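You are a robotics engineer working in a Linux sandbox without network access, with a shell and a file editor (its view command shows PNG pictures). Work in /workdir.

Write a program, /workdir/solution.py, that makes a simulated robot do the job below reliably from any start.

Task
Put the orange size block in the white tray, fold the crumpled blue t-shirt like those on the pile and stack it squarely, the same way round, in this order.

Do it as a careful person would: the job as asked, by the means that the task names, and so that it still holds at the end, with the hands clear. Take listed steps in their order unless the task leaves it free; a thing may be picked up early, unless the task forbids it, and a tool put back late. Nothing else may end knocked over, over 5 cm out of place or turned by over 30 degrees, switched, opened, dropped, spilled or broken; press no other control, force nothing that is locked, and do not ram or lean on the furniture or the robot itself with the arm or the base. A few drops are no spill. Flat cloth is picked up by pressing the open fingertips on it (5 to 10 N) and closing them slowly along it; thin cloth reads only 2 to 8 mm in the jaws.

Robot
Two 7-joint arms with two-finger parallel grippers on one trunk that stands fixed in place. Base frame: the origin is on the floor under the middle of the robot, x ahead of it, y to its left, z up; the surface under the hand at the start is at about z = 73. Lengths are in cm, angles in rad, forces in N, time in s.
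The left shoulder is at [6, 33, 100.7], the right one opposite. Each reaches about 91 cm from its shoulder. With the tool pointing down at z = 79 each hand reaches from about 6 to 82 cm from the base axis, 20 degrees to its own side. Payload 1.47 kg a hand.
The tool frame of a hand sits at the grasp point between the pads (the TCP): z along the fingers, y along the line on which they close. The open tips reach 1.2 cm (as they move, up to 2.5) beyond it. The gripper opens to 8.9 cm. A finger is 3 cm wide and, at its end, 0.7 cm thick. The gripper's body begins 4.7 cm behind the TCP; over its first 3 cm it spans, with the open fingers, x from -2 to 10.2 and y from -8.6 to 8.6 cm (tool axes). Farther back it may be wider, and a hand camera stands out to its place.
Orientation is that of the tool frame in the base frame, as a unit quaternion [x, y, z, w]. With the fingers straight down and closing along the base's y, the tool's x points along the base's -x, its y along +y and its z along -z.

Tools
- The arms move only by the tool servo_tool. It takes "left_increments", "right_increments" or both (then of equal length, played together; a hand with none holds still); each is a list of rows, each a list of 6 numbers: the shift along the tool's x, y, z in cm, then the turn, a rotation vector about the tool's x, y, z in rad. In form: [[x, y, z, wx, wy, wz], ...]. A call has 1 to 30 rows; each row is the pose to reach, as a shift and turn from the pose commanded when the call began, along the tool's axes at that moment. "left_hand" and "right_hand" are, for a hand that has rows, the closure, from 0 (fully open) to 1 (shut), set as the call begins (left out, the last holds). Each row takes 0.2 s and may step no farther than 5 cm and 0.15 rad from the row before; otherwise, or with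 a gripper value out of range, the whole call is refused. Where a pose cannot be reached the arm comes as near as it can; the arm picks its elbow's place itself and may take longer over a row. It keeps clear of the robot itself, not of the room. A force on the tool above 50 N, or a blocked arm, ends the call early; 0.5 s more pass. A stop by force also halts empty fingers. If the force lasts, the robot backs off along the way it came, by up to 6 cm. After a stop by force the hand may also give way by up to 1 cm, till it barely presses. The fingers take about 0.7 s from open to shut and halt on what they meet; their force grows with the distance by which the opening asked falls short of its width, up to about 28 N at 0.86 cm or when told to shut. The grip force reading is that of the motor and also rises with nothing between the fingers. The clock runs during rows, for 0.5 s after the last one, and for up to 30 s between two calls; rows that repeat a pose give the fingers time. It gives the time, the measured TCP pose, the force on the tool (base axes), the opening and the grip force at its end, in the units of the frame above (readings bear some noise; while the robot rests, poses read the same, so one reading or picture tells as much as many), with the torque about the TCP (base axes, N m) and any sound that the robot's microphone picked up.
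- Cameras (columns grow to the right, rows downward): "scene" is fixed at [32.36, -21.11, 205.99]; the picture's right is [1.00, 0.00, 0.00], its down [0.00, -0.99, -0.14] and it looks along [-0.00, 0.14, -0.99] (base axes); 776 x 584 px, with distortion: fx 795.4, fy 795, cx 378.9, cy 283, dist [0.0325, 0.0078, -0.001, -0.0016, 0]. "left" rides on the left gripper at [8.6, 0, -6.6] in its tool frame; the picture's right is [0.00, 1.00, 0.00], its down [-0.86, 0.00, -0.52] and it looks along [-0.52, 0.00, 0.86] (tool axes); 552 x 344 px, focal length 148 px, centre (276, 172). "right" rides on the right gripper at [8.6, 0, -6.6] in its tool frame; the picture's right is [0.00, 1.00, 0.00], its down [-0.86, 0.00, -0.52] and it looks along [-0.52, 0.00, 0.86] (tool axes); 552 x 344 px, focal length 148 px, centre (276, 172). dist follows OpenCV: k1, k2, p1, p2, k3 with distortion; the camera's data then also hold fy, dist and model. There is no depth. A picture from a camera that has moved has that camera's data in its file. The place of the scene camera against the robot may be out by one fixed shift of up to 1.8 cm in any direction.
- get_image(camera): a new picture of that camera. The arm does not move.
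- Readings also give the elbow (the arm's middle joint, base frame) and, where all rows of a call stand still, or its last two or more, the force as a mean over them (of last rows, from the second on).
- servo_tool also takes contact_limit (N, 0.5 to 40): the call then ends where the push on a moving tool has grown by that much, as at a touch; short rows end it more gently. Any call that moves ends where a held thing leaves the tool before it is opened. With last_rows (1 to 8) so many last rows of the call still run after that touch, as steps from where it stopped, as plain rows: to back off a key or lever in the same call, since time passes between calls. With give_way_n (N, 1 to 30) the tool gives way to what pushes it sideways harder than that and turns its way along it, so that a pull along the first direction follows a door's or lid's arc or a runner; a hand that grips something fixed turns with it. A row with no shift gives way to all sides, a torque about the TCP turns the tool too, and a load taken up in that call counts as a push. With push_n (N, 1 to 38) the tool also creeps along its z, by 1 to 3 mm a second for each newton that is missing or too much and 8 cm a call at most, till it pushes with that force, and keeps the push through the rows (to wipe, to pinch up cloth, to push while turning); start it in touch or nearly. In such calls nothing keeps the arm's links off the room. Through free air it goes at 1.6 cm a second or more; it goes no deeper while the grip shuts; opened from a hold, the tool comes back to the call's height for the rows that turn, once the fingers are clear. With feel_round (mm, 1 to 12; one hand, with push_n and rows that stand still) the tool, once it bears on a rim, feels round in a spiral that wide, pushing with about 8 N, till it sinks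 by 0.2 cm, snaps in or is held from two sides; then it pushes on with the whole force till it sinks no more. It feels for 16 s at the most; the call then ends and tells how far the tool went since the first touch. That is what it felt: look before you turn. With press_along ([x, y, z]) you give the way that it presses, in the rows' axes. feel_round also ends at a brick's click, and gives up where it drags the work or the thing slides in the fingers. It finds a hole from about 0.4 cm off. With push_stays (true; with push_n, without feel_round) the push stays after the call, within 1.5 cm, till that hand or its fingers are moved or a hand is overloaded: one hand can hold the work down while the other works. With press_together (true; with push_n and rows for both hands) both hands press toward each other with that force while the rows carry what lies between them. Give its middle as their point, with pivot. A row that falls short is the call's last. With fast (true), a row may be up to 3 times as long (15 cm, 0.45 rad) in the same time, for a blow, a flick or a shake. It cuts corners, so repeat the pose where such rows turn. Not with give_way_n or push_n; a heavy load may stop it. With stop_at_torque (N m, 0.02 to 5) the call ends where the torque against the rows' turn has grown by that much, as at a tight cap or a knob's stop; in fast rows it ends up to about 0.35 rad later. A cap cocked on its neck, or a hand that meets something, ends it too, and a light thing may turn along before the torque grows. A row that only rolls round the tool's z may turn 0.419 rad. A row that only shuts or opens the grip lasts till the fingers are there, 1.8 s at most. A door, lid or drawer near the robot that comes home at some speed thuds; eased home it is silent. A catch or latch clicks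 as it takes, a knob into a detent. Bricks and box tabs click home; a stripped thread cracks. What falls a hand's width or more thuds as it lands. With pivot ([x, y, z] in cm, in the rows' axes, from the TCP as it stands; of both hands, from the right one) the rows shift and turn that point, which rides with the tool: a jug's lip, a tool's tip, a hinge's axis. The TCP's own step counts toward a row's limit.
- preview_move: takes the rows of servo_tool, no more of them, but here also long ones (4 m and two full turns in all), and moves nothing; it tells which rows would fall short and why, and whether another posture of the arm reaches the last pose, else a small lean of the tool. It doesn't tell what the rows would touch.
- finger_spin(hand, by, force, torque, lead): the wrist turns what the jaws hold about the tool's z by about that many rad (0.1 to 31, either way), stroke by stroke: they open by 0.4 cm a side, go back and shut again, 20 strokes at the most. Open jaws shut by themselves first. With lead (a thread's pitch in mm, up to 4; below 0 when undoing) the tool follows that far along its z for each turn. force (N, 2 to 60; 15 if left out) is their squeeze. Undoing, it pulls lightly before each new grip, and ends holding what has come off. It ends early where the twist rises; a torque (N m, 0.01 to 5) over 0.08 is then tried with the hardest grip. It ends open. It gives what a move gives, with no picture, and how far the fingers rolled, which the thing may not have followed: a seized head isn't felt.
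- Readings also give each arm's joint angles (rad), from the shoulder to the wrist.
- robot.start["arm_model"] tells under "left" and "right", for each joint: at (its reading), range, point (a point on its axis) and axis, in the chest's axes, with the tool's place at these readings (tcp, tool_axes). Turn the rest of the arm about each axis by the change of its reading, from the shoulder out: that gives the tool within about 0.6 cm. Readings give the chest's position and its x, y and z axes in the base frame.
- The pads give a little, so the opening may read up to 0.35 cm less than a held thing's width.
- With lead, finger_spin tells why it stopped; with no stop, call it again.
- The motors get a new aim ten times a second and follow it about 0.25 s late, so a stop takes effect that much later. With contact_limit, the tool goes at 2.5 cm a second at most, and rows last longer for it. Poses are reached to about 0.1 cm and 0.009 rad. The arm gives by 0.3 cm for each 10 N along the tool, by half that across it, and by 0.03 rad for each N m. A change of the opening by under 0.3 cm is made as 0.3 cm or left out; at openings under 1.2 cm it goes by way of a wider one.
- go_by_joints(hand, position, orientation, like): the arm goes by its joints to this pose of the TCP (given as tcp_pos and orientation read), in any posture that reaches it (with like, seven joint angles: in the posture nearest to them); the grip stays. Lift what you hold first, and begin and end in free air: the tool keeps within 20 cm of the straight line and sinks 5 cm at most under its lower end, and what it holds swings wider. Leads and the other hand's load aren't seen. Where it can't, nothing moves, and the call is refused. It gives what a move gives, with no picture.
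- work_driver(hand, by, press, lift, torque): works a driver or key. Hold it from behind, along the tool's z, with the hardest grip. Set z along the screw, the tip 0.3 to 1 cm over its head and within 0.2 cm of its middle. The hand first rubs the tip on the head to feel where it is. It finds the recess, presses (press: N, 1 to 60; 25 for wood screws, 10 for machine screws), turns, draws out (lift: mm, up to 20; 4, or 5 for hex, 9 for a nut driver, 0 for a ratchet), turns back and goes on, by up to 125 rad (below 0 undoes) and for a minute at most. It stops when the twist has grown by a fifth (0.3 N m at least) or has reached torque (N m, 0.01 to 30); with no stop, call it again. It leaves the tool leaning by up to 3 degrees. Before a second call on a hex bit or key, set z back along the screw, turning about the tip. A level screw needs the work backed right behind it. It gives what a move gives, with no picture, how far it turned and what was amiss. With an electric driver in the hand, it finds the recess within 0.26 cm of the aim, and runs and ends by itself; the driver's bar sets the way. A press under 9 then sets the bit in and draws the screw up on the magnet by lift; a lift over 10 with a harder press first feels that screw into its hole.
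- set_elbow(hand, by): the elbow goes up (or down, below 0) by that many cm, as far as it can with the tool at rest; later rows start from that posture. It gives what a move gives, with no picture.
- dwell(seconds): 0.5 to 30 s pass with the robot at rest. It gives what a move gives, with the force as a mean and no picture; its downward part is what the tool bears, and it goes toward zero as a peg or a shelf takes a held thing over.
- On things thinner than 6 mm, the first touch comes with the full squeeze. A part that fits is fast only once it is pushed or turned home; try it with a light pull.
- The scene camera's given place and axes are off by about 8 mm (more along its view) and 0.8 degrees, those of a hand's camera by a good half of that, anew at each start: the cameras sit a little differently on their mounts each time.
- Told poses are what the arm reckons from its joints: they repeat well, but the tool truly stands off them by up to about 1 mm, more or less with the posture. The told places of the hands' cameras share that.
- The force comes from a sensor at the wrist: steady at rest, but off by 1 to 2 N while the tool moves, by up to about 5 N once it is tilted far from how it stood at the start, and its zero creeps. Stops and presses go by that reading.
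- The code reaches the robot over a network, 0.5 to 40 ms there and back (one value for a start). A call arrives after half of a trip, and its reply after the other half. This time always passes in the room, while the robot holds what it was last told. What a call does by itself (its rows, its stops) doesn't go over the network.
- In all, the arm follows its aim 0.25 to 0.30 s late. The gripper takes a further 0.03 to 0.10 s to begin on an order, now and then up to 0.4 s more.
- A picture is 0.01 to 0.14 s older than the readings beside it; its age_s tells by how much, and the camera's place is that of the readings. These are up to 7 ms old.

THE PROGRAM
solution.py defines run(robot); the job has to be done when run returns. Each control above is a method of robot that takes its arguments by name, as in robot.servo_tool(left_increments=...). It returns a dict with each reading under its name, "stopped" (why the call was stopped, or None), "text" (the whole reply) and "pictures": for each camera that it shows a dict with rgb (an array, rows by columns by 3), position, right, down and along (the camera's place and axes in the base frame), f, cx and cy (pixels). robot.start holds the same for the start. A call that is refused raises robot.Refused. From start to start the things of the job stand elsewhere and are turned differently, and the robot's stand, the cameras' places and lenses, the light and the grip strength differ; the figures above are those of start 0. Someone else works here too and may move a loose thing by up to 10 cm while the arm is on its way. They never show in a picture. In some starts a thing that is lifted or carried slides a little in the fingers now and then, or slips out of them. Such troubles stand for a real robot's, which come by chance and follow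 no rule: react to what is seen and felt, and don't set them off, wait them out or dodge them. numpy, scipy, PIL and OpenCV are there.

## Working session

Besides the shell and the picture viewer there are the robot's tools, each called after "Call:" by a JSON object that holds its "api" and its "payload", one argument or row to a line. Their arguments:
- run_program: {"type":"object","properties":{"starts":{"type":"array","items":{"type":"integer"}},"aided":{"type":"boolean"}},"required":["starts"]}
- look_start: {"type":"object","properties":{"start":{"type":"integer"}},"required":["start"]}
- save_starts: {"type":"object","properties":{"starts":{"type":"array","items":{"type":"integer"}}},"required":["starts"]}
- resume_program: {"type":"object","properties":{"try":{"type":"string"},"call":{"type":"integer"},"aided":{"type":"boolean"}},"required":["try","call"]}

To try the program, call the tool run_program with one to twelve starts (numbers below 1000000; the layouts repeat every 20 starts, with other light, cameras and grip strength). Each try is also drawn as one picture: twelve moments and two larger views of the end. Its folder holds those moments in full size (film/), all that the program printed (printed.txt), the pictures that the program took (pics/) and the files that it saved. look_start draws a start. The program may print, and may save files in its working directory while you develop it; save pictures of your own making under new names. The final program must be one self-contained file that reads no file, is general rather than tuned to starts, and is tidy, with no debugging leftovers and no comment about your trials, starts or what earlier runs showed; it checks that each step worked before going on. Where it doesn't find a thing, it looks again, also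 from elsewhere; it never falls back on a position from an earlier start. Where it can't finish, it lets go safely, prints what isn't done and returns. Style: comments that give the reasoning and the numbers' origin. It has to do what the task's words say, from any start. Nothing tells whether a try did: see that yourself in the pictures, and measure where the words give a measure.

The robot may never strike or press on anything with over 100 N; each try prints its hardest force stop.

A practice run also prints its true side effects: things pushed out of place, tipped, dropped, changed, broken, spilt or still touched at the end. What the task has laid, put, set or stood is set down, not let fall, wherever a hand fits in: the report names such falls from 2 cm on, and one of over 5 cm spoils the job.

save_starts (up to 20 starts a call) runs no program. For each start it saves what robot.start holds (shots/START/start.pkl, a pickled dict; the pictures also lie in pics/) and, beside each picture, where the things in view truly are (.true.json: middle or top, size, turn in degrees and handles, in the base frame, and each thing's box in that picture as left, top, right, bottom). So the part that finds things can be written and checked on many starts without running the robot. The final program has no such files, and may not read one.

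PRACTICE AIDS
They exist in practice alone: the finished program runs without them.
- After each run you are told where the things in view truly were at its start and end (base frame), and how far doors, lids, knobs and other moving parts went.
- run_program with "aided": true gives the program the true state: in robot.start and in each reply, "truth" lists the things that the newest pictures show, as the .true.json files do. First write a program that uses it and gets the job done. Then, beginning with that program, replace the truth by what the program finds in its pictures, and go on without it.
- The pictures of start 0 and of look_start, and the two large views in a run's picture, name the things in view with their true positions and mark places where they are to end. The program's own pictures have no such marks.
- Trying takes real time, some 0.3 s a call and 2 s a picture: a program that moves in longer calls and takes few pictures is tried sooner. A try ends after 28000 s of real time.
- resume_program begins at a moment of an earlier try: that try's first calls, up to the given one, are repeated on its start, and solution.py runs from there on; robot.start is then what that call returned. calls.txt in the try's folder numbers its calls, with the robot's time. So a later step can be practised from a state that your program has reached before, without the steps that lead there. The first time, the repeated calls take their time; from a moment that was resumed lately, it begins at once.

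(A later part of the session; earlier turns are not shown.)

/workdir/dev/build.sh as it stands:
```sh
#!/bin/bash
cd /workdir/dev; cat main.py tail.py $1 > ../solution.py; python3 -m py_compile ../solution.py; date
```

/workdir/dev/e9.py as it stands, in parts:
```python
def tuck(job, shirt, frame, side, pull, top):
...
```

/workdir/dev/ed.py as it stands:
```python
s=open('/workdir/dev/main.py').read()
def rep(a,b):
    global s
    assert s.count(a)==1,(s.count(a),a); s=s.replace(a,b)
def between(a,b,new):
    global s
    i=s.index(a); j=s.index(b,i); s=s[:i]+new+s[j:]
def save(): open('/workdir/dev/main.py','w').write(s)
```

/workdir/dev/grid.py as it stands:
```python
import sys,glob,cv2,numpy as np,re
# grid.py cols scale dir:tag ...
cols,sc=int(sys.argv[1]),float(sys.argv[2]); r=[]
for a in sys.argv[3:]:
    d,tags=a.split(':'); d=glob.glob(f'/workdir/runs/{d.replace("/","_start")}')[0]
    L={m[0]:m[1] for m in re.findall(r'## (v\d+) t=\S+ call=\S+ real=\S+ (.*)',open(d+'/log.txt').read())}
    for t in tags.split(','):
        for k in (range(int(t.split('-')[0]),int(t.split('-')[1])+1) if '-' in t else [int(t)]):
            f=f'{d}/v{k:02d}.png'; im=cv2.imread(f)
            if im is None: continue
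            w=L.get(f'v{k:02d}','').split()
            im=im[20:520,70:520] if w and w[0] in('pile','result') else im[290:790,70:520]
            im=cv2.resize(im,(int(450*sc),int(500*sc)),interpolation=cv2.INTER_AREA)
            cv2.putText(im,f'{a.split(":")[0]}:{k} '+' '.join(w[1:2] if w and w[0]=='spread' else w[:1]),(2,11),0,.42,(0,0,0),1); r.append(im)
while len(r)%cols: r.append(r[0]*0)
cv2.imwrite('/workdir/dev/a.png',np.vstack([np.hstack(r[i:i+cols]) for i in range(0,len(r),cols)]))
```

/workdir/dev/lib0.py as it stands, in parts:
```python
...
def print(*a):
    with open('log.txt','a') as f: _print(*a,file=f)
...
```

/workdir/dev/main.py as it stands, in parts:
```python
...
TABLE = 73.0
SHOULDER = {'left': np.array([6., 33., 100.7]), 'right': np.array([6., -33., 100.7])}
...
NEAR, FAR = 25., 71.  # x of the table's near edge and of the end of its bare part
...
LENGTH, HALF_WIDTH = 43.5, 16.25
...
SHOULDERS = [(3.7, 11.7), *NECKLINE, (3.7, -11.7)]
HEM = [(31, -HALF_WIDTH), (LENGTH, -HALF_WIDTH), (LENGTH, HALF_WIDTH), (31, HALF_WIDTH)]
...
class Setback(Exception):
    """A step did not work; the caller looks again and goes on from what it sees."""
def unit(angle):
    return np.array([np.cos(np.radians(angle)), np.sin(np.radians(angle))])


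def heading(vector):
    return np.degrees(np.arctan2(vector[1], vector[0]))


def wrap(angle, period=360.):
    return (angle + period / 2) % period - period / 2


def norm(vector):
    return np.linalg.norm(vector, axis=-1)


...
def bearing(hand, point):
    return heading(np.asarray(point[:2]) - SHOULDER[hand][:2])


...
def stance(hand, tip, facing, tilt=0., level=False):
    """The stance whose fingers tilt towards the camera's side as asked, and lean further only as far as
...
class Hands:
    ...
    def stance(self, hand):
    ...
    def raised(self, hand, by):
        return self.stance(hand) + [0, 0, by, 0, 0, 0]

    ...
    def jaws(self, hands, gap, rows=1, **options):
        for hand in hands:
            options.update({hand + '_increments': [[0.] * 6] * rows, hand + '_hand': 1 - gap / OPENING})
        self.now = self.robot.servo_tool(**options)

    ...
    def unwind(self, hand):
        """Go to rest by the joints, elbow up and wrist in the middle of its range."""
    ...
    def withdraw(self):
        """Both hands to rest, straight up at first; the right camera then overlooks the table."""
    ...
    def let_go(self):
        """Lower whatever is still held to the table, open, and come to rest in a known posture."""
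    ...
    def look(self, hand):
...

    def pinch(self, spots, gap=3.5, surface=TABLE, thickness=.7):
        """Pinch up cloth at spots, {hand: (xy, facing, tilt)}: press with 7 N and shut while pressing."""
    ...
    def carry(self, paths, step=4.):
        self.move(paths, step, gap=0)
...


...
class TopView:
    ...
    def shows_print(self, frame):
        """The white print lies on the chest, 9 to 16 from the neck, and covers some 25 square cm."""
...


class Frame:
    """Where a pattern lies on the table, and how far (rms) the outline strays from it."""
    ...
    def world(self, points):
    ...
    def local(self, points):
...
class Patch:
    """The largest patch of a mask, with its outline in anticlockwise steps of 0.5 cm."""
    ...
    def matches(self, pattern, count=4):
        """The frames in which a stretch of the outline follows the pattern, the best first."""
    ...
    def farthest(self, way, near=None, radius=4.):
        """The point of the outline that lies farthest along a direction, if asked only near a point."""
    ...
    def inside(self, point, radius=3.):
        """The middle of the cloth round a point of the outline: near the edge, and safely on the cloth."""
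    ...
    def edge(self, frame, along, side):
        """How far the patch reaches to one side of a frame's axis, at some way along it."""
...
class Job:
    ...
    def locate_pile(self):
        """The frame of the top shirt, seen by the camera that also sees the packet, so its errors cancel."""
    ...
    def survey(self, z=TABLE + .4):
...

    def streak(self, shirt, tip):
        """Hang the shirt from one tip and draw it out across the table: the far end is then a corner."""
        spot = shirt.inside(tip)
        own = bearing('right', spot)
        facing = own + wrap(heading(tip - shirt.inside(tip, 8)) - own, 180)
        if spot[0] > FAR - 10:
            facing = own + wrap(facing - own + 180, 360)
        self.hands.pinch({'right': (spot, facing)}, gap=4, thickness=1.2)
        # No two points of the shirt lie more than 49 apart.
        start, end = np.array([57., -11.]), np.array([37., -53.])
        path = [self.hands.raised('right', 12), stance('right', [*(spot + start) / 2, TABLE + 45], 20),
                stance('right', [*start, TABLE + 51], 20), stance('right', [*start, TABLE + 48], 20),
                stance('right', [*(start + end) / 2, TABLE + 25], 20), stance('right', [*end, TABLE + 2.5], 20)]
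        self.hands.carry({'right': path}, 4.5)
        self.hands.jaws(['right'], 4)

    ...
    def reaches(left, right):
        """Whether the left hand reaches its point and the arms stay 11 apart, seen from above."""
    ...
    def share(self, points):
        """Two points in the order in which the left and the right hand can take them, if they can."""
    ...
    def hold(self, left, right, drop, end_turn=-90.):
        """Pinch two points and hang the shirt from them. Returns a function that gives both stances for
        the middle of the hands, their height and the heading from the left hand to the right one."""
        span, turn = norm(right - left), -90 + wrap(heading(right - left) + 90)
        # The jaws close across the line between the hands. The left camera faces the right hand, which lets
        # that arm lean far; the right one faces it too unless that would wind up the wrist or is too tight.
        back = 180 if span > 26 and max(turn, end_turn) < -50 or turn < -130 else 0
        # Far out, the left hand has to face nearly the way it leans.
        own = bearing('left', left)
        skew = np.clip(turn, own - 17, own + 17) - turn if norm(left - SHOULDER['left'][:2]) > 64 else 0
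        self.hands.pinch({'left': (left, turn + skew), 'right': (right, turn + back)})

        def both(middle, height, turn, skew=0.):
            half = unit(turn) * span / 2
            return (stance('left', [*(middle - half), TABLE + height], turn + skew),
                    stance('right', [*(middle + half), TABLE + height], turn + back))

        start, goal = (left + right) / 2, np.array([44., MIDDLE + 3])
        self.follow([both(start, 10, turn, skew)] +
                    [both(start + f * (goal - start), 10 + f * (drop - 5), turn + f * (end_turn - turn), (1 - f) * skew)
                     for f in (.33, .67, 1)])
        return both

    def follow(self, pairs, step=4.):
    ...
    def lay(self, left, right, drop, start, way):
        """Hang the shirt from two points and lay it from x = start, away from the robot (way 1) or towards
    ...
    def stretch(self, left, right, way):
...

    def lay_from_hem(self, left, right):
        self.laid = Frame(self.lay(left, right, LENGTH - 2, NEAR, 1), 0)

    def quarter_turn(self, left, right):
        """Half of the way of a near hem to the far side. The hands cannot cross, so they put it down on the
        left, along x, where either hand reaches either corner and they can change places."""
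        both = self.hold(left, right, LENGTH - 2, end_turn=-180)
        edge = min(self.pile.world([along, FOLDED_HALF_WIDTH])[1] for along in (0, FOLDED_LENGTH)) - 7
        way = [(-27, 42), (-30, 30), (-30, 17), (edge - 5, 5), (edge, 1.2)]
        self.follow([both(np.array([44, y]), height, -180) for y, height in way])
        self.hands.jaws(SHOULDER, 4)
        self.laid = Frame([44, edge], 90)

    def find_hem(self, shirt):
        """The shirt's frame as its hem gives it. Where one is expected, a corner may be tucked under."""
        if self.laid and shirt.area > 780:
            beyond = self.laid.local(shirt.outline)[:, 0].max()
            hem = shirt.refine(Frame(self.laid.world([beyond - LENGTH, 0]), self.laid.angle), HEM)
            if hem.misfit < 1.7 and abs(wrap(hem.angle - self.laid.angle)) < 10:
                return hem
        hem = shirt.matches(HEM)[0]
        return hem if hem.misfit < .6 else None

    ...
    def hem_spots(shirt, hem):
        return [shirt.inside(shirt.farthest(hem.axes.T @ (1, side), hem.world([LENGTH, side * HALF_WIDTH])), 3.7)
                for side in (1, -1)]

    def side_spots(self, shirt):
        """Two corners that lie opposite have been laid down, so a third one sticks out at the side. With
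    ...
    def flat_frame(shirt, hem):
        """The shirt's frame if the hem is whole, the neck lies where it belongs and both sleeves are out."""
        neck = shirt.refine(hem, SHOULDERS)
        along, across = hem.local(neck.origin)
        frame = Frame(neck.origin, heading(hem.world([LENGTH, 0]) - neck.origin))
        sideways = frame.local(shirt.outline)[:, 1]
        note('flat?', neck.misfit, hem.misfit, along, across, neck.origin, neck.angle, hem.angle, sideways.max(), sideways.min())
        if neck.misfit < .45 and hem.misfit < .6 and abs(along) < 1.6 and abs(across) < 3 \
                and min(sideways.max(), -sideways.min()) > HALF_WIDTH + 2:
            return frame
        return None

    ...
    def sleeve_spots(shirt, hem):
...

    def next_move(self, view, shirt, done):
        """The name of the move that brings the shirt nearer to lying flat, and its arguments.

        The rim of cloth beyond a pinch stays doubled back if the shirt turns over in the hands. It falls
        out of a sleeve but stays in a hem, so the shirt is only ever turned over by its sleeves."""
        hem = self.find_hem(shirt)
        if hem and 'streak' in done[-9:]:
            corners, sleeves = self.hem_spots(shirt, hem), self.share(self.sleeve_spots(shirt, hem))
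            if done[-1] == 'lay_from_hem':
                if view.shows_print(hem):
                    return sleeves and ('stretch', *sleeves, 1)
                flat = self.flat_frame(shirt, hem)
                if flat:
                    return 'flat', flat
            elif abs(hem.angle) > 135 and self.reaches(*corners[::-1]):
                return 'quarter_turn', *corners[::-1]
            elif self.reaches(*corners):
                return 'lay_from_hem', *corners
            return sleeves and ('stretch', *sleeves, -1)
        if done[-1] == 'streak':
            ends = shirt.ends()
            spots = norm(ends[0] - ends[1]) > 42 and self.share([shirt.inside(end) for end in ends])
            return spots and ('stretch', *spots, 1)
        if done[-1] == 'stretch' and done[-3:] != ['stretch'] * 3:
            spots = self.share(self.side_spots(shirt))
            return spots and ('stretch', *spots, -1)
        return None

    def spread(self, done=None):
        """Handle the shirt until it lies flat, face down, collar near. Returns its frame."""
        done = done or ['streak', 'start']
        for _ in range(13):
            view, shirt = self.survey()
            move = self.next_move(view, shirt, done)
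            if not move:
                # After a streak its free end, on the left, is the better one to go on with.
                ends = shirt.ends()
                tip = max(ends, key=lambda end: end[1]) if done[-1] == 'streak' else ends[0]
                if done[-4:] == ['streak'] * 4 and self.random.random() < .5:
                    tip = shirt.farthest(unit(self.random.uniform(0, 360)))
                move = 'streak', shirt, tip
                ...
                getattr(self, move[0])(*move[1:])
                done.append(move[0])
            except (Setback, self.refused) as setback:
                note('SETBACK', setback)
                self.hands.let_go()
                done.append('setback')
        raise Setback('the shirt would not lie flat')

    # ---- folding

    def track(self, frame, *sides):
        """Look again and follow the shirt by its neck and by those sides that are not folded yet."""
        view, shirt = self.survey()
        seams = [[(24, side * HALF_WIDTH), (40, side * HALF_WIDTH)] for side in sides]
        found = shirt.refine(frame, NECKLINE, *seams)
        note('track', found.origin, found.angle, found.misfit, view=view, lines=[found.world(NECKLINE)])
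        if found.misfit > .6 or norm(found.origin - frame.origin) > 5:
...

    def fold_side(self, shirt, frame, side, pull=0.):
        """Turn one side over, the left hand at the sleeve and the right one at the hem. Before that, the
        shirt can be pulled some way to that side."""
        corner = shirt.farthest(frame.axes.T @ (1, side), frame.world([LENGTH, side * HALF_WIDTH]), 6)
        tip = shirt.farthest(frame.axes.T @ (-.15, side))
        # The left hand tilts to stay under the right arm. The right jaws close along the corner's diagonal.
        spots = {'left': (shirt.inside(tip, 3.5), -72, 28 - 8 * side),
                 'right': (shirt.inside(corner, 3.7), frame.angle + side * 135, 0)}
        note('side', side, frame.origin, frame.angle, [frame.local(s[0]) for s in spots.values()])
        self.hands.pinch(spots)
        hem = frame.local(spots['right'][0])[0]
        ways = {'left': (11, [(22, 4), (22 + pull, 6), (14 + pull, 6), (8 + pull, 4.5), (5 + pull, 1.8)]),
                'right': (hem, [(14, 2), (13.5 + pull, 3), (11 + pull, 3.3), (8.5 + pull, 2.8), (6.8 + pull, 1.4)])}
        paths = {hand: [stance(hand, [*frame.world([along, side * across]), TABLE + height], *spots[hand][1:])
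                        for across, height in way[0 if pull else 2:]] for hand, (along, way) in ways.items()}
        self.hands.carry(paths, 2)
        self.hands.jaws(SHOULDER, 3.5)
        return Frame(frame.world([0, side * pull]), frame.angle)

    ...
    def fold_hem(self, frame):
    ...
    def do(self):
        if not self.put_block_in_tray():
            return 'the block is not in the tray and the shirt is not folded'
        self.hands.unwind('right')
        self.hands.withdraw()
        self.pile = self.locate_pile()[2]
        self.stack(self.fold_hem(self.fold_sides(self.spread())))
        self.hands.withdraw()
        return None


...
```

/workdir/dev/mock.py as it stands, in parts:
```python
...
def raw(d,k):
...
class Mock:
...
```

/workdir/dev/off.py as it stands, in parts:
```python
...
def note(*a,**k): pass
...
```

View /workdir/dev/a.png

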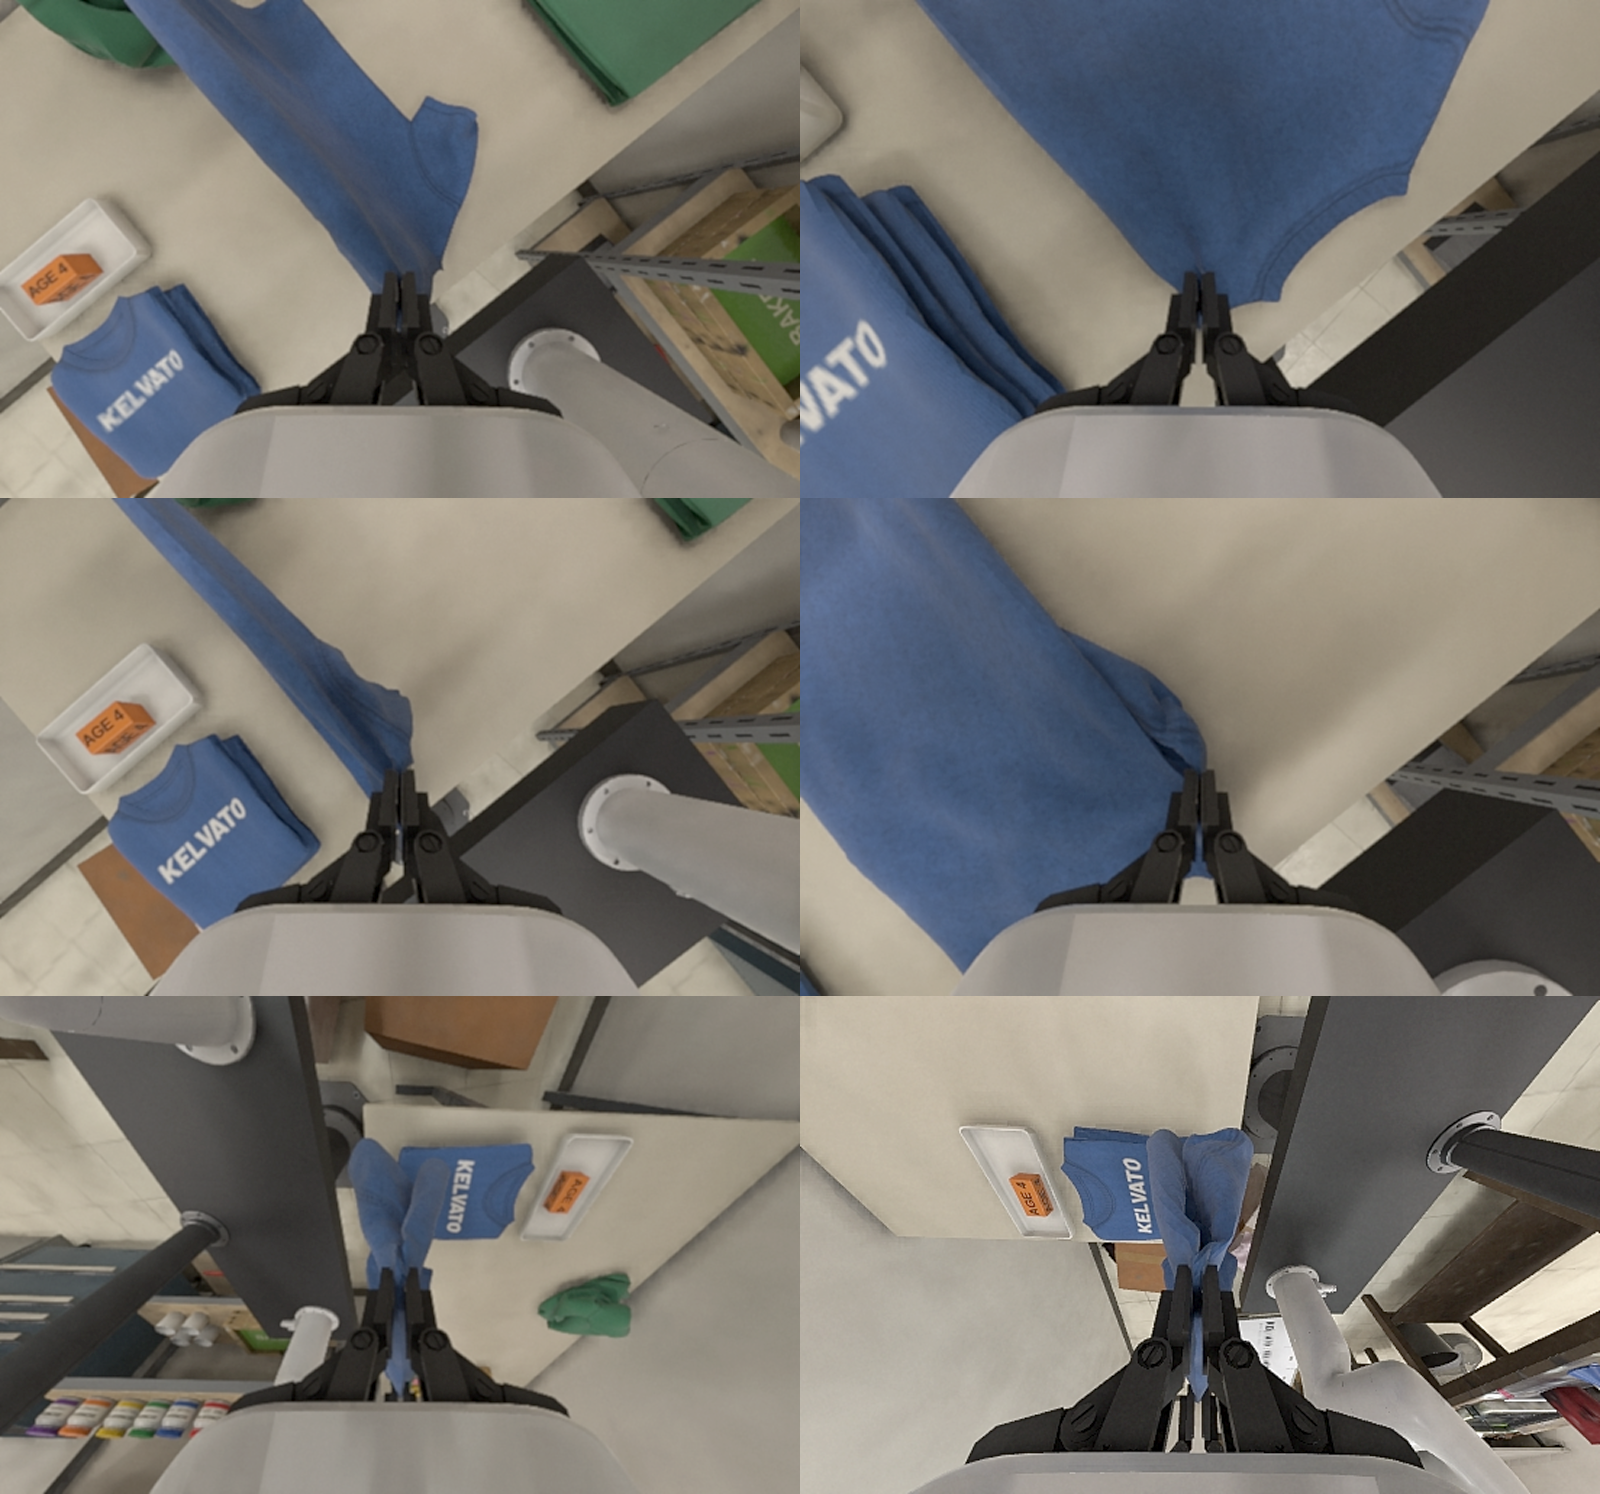

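View /workdir/runs/025_start9/film.png

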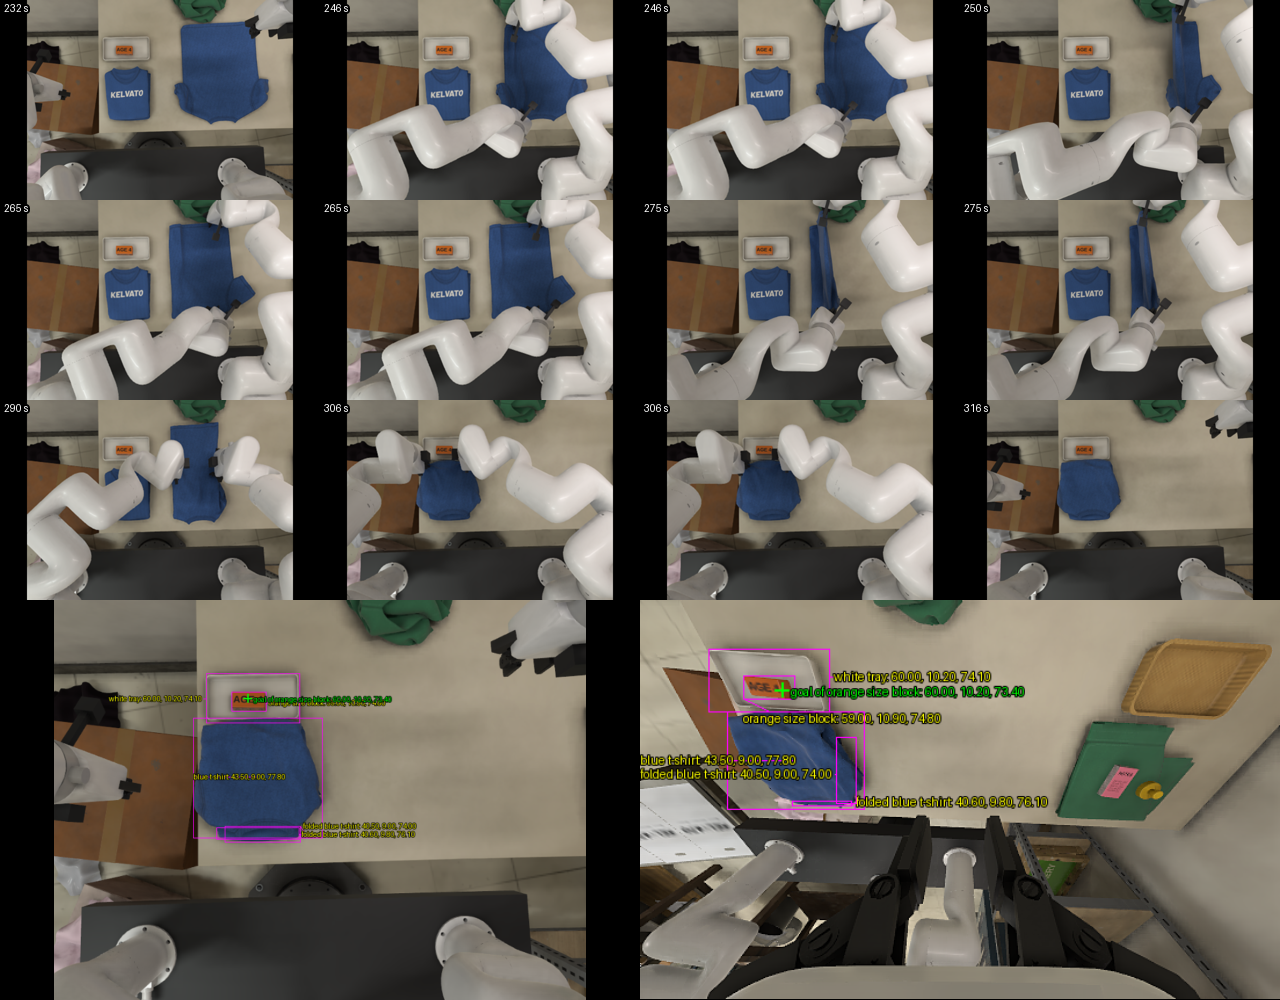

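```bash
cd /workdir; python3 dev/grid.py 7 .5 020/4:1-7 020/1:1-14 020/2:1-14; for s in 1 2; do grep "##" runs/020_start$s/log.txt | cut -c1-110; done
```

```text
##  t=10 call=8 real=19 tray [60.5, 9.8] [60.5, 10.0] 88.00
## v00 t=29 call=18 real=40 pile [51.1, 6.4] 178.83 0.58
## v01 t=32 call=20 real=44 spread streak hem 3.88 ends 23.8 area 294
## v02 t=52 call=29 real=298 spread streak hem 1.43 ends 41.5 area 505
## v03 t=75 call=38 real=532 spread streak hem 1.30 ends 36.5 area 408
## v04 t=93 call=47 real=711 spread streak hem 1.07 ends 34.6 area 417
## v05 t=116 call=56 real=1004 spread streak hem 1.17 ends 38.8 area 513
## v06 t=135 call=65 real=1438 spread streak hem 1.20 ends 39.5 area 419
## v07 t=157 call=74 real=1715 spread streak hem 1.02 ends 37.3 area 476
## v08 t=177 call=83 real=1888 spread stretch hem 1.64 ends 47.9 area 617
## v09 t=196 call=91 real=2055 spread stretch hem 1.21 ends 49.2 area 882
## v10 t=218 call=100 real=2267 spread lay_from_hem hem 0.55 ends 49.5 area 1047
## v11 t=240 call=109 real=2464 spread stretch hem 0.52 ends 50.4 area 1372
## v12 t=263 call=118 real=2702 spread quarter_turn hem 0.47 ends 51.2 area 1175
## v13 t=286 call=126 real=2872 spread streak hem 0.51 ends 41.6 area 805
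##  t=10 call=8 real=16 tray [60.5, 9.8] [60.8, 10.2] 88.00
## v00 t=30 call=18 real=38 pile [50.7, 9.2] -174.05 0.75
## v01 t=32 call=20 real=42 spread streak hem 4.35 ends 22.3 area 261
## v02 t=50 call=29 real=347 spread streak hem 1.08 ends 31.8 area 434
## v03 t=69 call=38 real=514 spread streak hem 1.46 ends 40.7 area 574
## v04 t=89 call=47 real=672 spread streak hem 1.27 ends 39.4 area 431
## v05 t=109 call=56 real=869 spread streak hem 1.03 ends 35.8 area 428
## v06 t=132 call=65 real=1191 spread stretch hem 1.26 ends 46.8 area 618
## v07 t=155 call=74 real=1462 spread quarter_turn hem 0.50 ends 50.0 area 1101
## v08 t=177 call=83 real=1664 spread lay_from_hem hem 0.48 ends 42.4 area 848
##  t=200 call=92 real=1891 flat? 0.32 0.61 0.05 -0.64 [26.6, -30.6] -0.42 -0.37 19.23 -19.26
## v09 t=200 call=92 real=1891 spread stretch hem 0.61 ends 49.6 area 1350
## v10 t=220 call=100 real=2083 spread lay_from_hem hem 0.37 ends 49.2 area 1258
##  t=242 call=108 real=2298 flat? 0.28 0.32 2.17 -0.79 [28.1, -30.3] -1.27 -1.23 20.95 -19.72
## v11 t=242 call=108 real=2298 spread stretch hem 0.32 ends 48.5 area 1319
## v12 t=268 call=116 real=2537 spread lay_from_hem hem 0.29 ends 49.6 area 1285
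##  t=294 call=125 real=2825 flat? 0.32 0.30 1.84 -0.65 [28.3, -29.3] -1.42 -2.22 21.36 -19.96
## v13 t=294 call=125 real=2825 spread stretch hem 0.30 ends 49.4 area 1344[ WARN:0@0.221] global loadsave.cpp:275 findDecoder imread_('/workdir/runs/020_start1/v14.png'): can't open/read file: check file path/integrity
[ WARN:0@0.345] global loadsave.cpp:275 findDecoder imread_('/workdir/runs/020_start2/v14.png'): can't open/read file: check file path/integrity
```

View /workdir/dev/a.png

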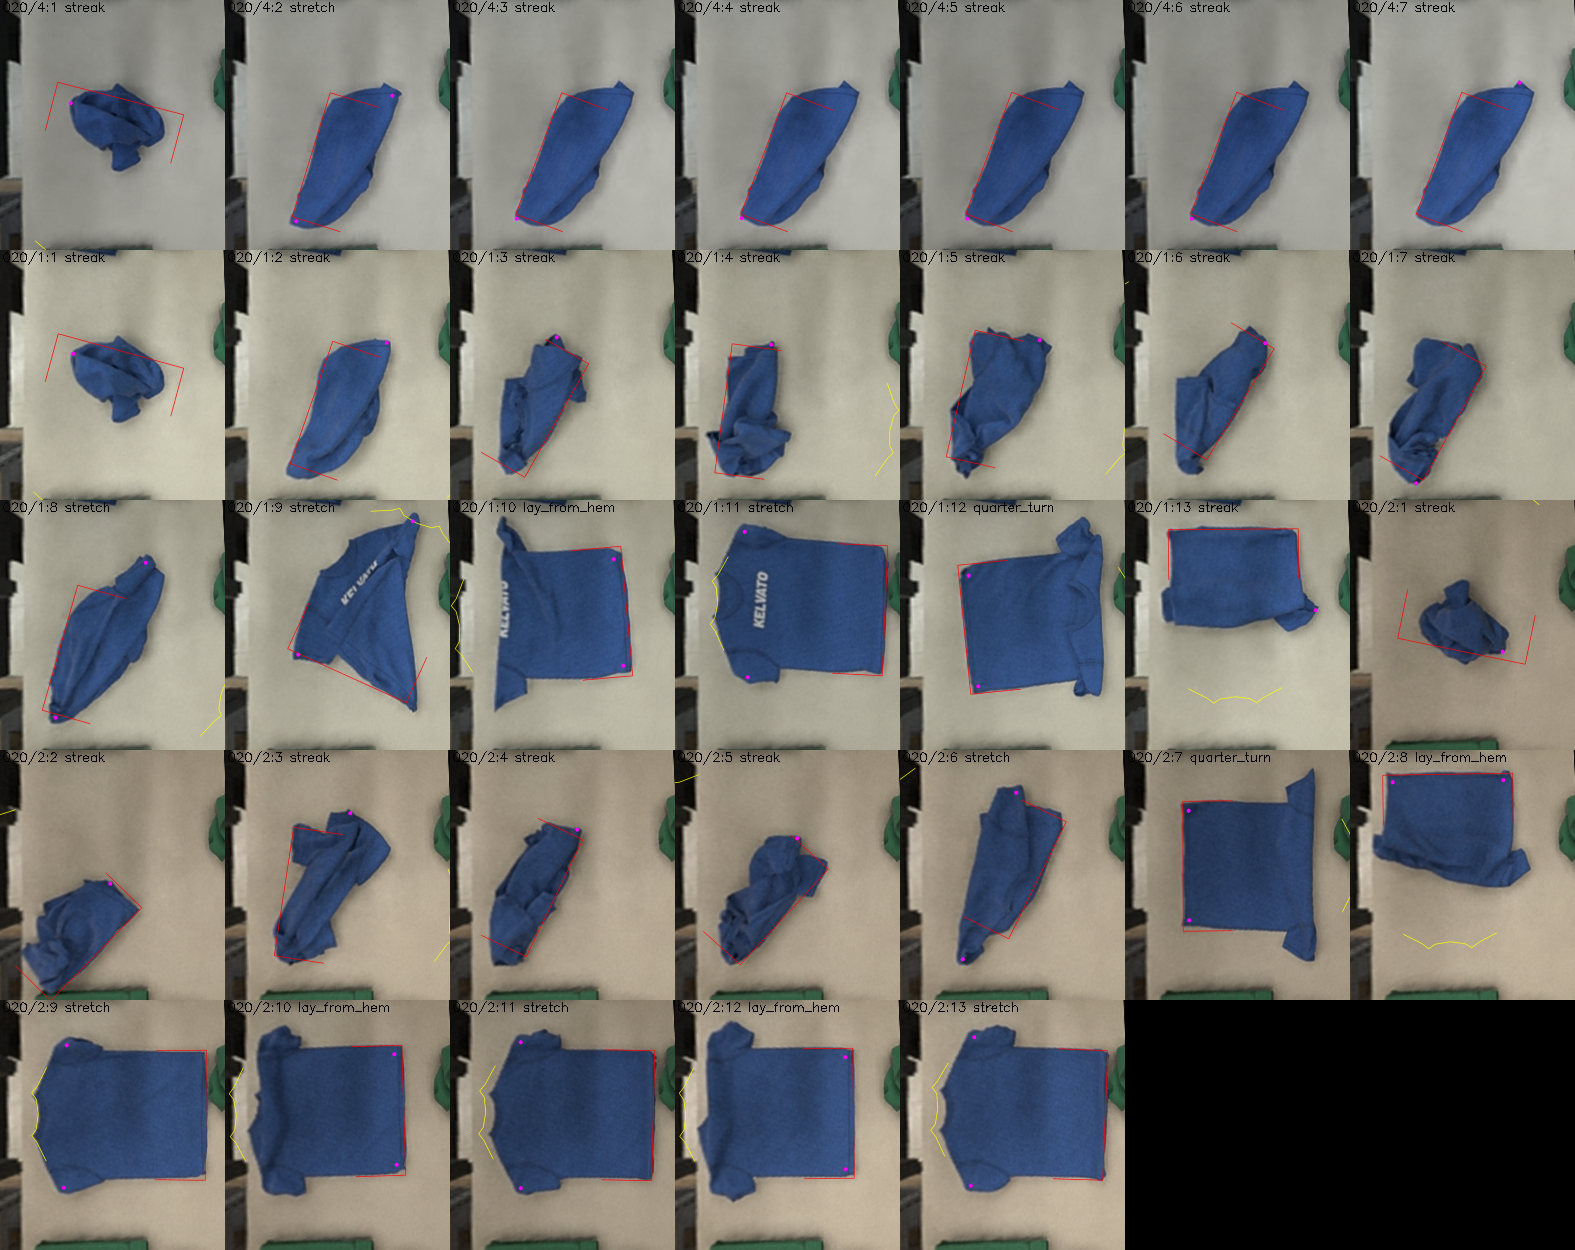

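```bash
cd /workdir/dev; cp main.py main_v2.py; cat > /tmp/p.py <<'E'
exec(open('/workdir/dev/ed.py').read())
rep('''    def streak(self, shirt, tip):
        """Hang the shirt from one tip and draw it out across the table: the far end is then a corner."""
        spot = shirt.inside(tip)
        own = bearing('right', spot)
        facing = own + wrap(heading(tip - shirt.inside(tip, 8)) - own, 180)
        if spot[0] > FAR - 10:
            facing = own + wrap(facing - own + 180, 360)
        self.hands.pinch({'right': (spot, facing)}, gap=4, thickness=1.2)
''','''    def streak(self, spot, facing, surface=TABLE):
        """Hang the shirt from one point and draw it out across the table: the far end is then a corner."""
        own = bearing('right', spot)
        facing = own + wrap(facing - own, 180)
        self.hands.pinch({'right': (spot, facing)}, 4, surface, 1.2)
''')
rep('''if norm(left - SHOULDER['left'][:2]) > 64 else 0
''','''if norm(left - SHOULDER['left'][:2]) > 64 else 0
        skew *= turn > -150
''')
between("    def lay_from_hem(","    def find_hem(",'''    def lay_from_hem(self, left, right):
        self.laid = Frame(self.lay(left, right, LENGTH - 2, FAR - 1, -1), 180)

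    def quarter_turn(self, left, right):
        """Half of the way of a far hem to the near side. The hands cannot cross, so they put it down on the
        left, nearly along x, where either hand reaches either corner and they can change places."""
        both = self.hold(left, right, LENGTH - 2, end_turn=-45)
        way = [(-27, 42, -45), (-30, 30, -45), (-29, 17, -40), (-19, 5, -15), (-13, 1.2, -10)]
        self.follow([both(np.array([44, y]), height, turn) for y, height, turn in way])
        self.hands.jaws(SHOULDER, 4)
        self.laid = Frame([44, -13], 80)

''')
rep('''        if self.laid and shirt.area > 780:
''','''        if shirt.area < 700:
            return None
        if self.laid:
''')
rep("for side in (1, -1)]\n\n    def side_spots","for side in (-1, 1)]\n\n    def side_spots")
rep("if neck.misfit < .45 and hem.misfit < .6 and abs(along) < 1.6 and abs(across) < 3","if neck.misfit < .45 and hem.misfit < .8 and -2 < along < 3.5 and abs(across) < 3")
between("    def next_move(","    # ---- folding",'''    def next_move(self, view, shirt, done):
        """The name of the move that brings the shirt nearer to lying flat, and its arguments.

        The rim of cloth beyond a pinch stays doubled back if the shirt turns over in the hands. It falls
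        out of a sleeve but stays in a hem, so the shirt is only ever turned over by its sleeves."""
        hem = self.find_hem(shirt)
        if hem:
            corners, sleeves = self.hem_spots(shirt, hem), self.share(self.sleeve_spots(shirt, hem))
            face_up = view.shows_print(hem)
            flat = done[-1] == 'lay_from_hem' and face_up and self.flat_frame(shirt, hem)
            if flat:
                return 'flat', flat
            if done[-12:].count('lay_from_hem') > 3 and 'streak' not in done[-12:] or done[-2:] == ['setback'] * 2:
                return None
            if done[-1] == 'lay_from_hem':
                return sleeves and ('stretch', *sleeves, 1 if face_up else -1)
            if self.reaches(*corners):
                return 'lay_from_hem', *corners
            if self.reaches(*corners[::-1]):
                return 'quarter_turn', *corners[::-1]
            return sleeves and ('stretch', *sleeves, 1)
        if done[-1] == 'streak':
            ends = shirt.ends()
            # Opposite corners lie 43 to 49 apart; if a second streak is no longer, a shorter one has to do.
            long = norm(ends[0] - ends[1]) > (36 if done[-2] == 'streak' else 42)
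            spots = long and self.share([shirt.inside(end, 3.5) for end in ends])
            return spots and ('stretch', *spots, 1)
        if done[-1] == 'stretch' and done[-3:] != ['stretch'] * 3:
            spots = self.share(self.side_spots(shirt))
            return spots and ('stretch', *spots, 1)
        return None

    def fresh_start(self, shirt, done):
        """Where to take the shirt for a streak. After a streak that is its free end, on the left."""
        ends = shirt.ends()
        tip = max(ends, key=lambda end: end[1]) if done[-1] == 'streak' else ends[0]
        if done[-3:] == ['streak'] * 3 or done[-2:] == ['setback'] * 2:
            tip = shirt.farthest(unit(self.random.uniform(0, 360)))
        # A rounded fold rolls away from under the fingers, so after a miss they go farther in.
        return 'streak', shirt.inside(tip, 7 if done[-1] == 'setback' else 3), heading(tip - shirt.inside(tip, 9))

    def spread(self, done=None):
        """Handle the shirt until it lies flat, face up, collar far. Returns its frame."""
        done = done or ['start']
        for _ in range(13):
            view, shirt = self.survey()
            move = self.next_move(view, shirt, done) or self.fresh_start(shirt, done)
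            hem = self.find_hem(shirt) or shirt.matches(HEM)[0]; note('spread', move[0], f'hem {hem.misfit:.2f} ends {norm(np.subtract(*shirt.ends())):.1f} area {shirt.area:.0f}', view=view, lines=[hem.world(SHOULDERS), hem.world(HEM)], marks=[m for m in move if isinstance(m, np.ndarray)])
            if move[0] == 'flat':
                return move[1]
            self.laid = None
            try:
                getattr(self, move[0])(*move[1:])
                done.append(move[0])
            except (Setback, self.refused) as setback:
                note('SETBACK', setback)
                self.hands.let_go()
                done.append('setback')
        raise Setback('the shirt would not lie flat')

''')
between("    def fold_side(","    def do(",'''    def tuck(self, shirt, frame, goal, crease, way):
        """Fold one side under: pinch both ends of the crease, lift it till the side hangs down, and lay it
        back. The way gives (cm outward of the crease's place in the goal frame, height)."""
        hem = min(frame.local(shirt.points)[:, 0].max() - 2.4, frame.origin[0] - NEAR - 2)
        # The left hand tilts to stay clear of the right arm; the right camera keeps away from the far things.
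        grips = {'left': (hem, -40, 30), 'right': (3.8, 163, 0)}
        self.hands.pinch({hand: (frame.world([along, crease]), *turn) for hand, (along, *turn) in grips.items()})
        side = np.sign(crease)
        self.hands.carry({hand: [self.hands.raised(hand, 3) + [*(-2 * side * frame.axes[1]), 0, 0, 0, 0]] +
                                [stance(hand, [*goal.world([along, crease + side * out]), TABLE + height], *turn)
                                 for out, height in way] for hand, (along, *turn) in grips.items()}, 2.5)
        self.hands.look('left'); self.hands.look('right')
        self.hands.jaws(SHOULDER, 3.5)

    def fold_sides(self, frame):
        _, shirt, frame = self.track(frame, 1, -1)
        goal = Frame([NEAR + LENGTH + .5, -19.5], 180)
        self.tuck(shirt, frame, goal, -7.4, [(-17, 18.5), (-16, 18.5), (-9, 9), (-4, 4.5), (-1.5, 2.5), (0, 1.4)])
        _, shirt, frame = self.track(goal, 1)
        note('half', [shirt.edge(frame, along, -1) for along in (5, 10, 15, 20, 25, 30, 35, 40)])
        self.tuck(shirt, frame, frame, 8.2, [(-8, 10), (-16, 15), (-16.5, 14.5), (-12, 9), (-7, 4.5), (-3, 2.5), (-.5, 1.4)])
        return frame

    def stack(self, frame):
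        self.hands.withdraw()
        self.pile = self.locate_pile()[2]
        view, shirt, frame = self.track(frame)
        edges = np.array([[shirt.edge(frame, along, side) for along in (5, 10, 15, 20, 25, 30, 35, 40)] for side in (-1, 1)])
        note('strip', frame.origin, edges.round(1).tolist())
        spots = [frame.world([21.8, side * (shirt.edge(frame, 21.8, side) - 2.4)]) for side in (-1, 1)]
        self.hands.pinch({'left': (spots[0], 90, -8), 'right': (spots[1], -90, -8)}, 4, thickness=1.5)
        span = norm(spots[0] - spots[1])

        def both(middle, z, angle):
            return [stance(hand, [*(middle + unit(angle + turn) * span / 2), z], angle + turn, -8)
                    for hand, turn in (('left', 90), ('right', -90))]

        start, angle, top = np.mean(spots, 0), wrap(self.pile.angle + 180), self.pile_top
        self.follow([both(start, TABLE + 24, 0), both(self.pile.world([-1.5, 0]), top + 23, angle)], 4)
        self.follow([both(self.pile.world([along, 0]), top + height, angle)
                     for along, height in ((-1.5, 20.5), (2, 18), (9, 12), (15.6, 6), (19.6, 3), (20.6, 2))], 2.5)
        self.hands.jaws(SHOULDER, 3.5)
        self.hands.withdraw()
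        self.pile_top += 2.5
        self.locate_pile()

''')
rep("self.stack(self.fold_hem(self.fold_sides(self.spread())))","self.stack(self.fold_sides(self.spread()))")
save()
E
python3 /tmp/p.py; cat > e8.py <<'E'
def _entry(robot):
    job = Job(robot); job.pile = Frame([52.8, 9.9], -178.)
    try:
        view, shirt = job.survey(); hem = job.find_hem(shirt)
        job.stretch(*job.share(job.sleeve_spots(shirt, hem)), 1)
        job.stack(job.fold_sides(job.spread(['streak', 'stretch'])))
    except Setback as e: note('SETBACK', e); job.hands.let_go(); note('end', view=job.survey()[0])
    job.hands.withdraw()
E
./build.sh e8.py; cat > /tmp/m.py <<'E'
__name__='x'; exec(open('/workdir/dev/mock.py').read()); exec(open('/workdir/dev/e8.py').read())
def rot(p,cx,cy):
    p=dict(p); p['right']=[-1,0,0]; p['down']=[0,-1,0]; p['position']=[2*cx-52.5,2*cy+20,100073.]; 
    im=p['rgb'].copy(); im[:, :50]=im[200,120-60:121-60].mean(0)*0+im[60,150]; im[:,255:]=im[60,150]; im[275:]=im[60,150]; p['rgb']=im; return p
m=Mock([raw('022_start9',0),raw('020_start2',7),rot(raw('020_start1',11),47.5,-30),rot(raw('020_start1',11),47.5,-30)]); m.block=False
h=Hands(m); h.unwind('left'); h.unwind('right'); m.start=dict(m.start,**m.now)
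Job.track=lambda self,f,*s:(lambda v,sh:(v,sh,f))(*self.survey())
Patch.edge=lambda *a: 9.
_entry(m)
j=Job(m); j.hands.now=m.now; j.pile=Frame([52.8,9.9],-178.); print('quarter'); j.quarter_turn(np.array([66,-15.]),np.array([66,-45.])); j.hands.withdraw(); print('lay'); j.lay_from_hem(np.array([58,-14.5]),np.array([30,-9.5]))
os.system("grep -v '^  [0-9]' log.txt")
E
python3 /tmp/m.py
```

```text
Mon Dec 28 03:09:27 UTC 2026
## v00 t=0 call=0 real=1 spread lay_from_hem hem 0.50 ends 50.0 area 1101
##  t=0 call=0 real=2 flat? 0.33 0.51 0.17 1.49 [66.6, -34.9] 176.17 177.45 18.44 -20.84
## v01 t=0 call=0 real=2 spread flat hem 0.51 ends 50.6 area 1376
##  t=0 call=0 real=2 half [9.00, 9.00, 9.00, 9.00, 9.00, 9.00, 9.00, 9.00]
## v02 t=0 call=0 real=3 pile [50.2, 6.9] 178.00 0.64
##  t=0 call=0 real=3 strip [69.0, -19.5] [[9.00, 9.00, 9.00, 9.00, 9.00, 9.00, 9.00, 9.00], [9.00, 9.00, 9.00, 9.00, 9.00, 9.00, 9.00, 9.00]]
## v03 t=0 call=0 real=4 pile [49.7, 7.0] 178.01 1.22
quarter
lay
```

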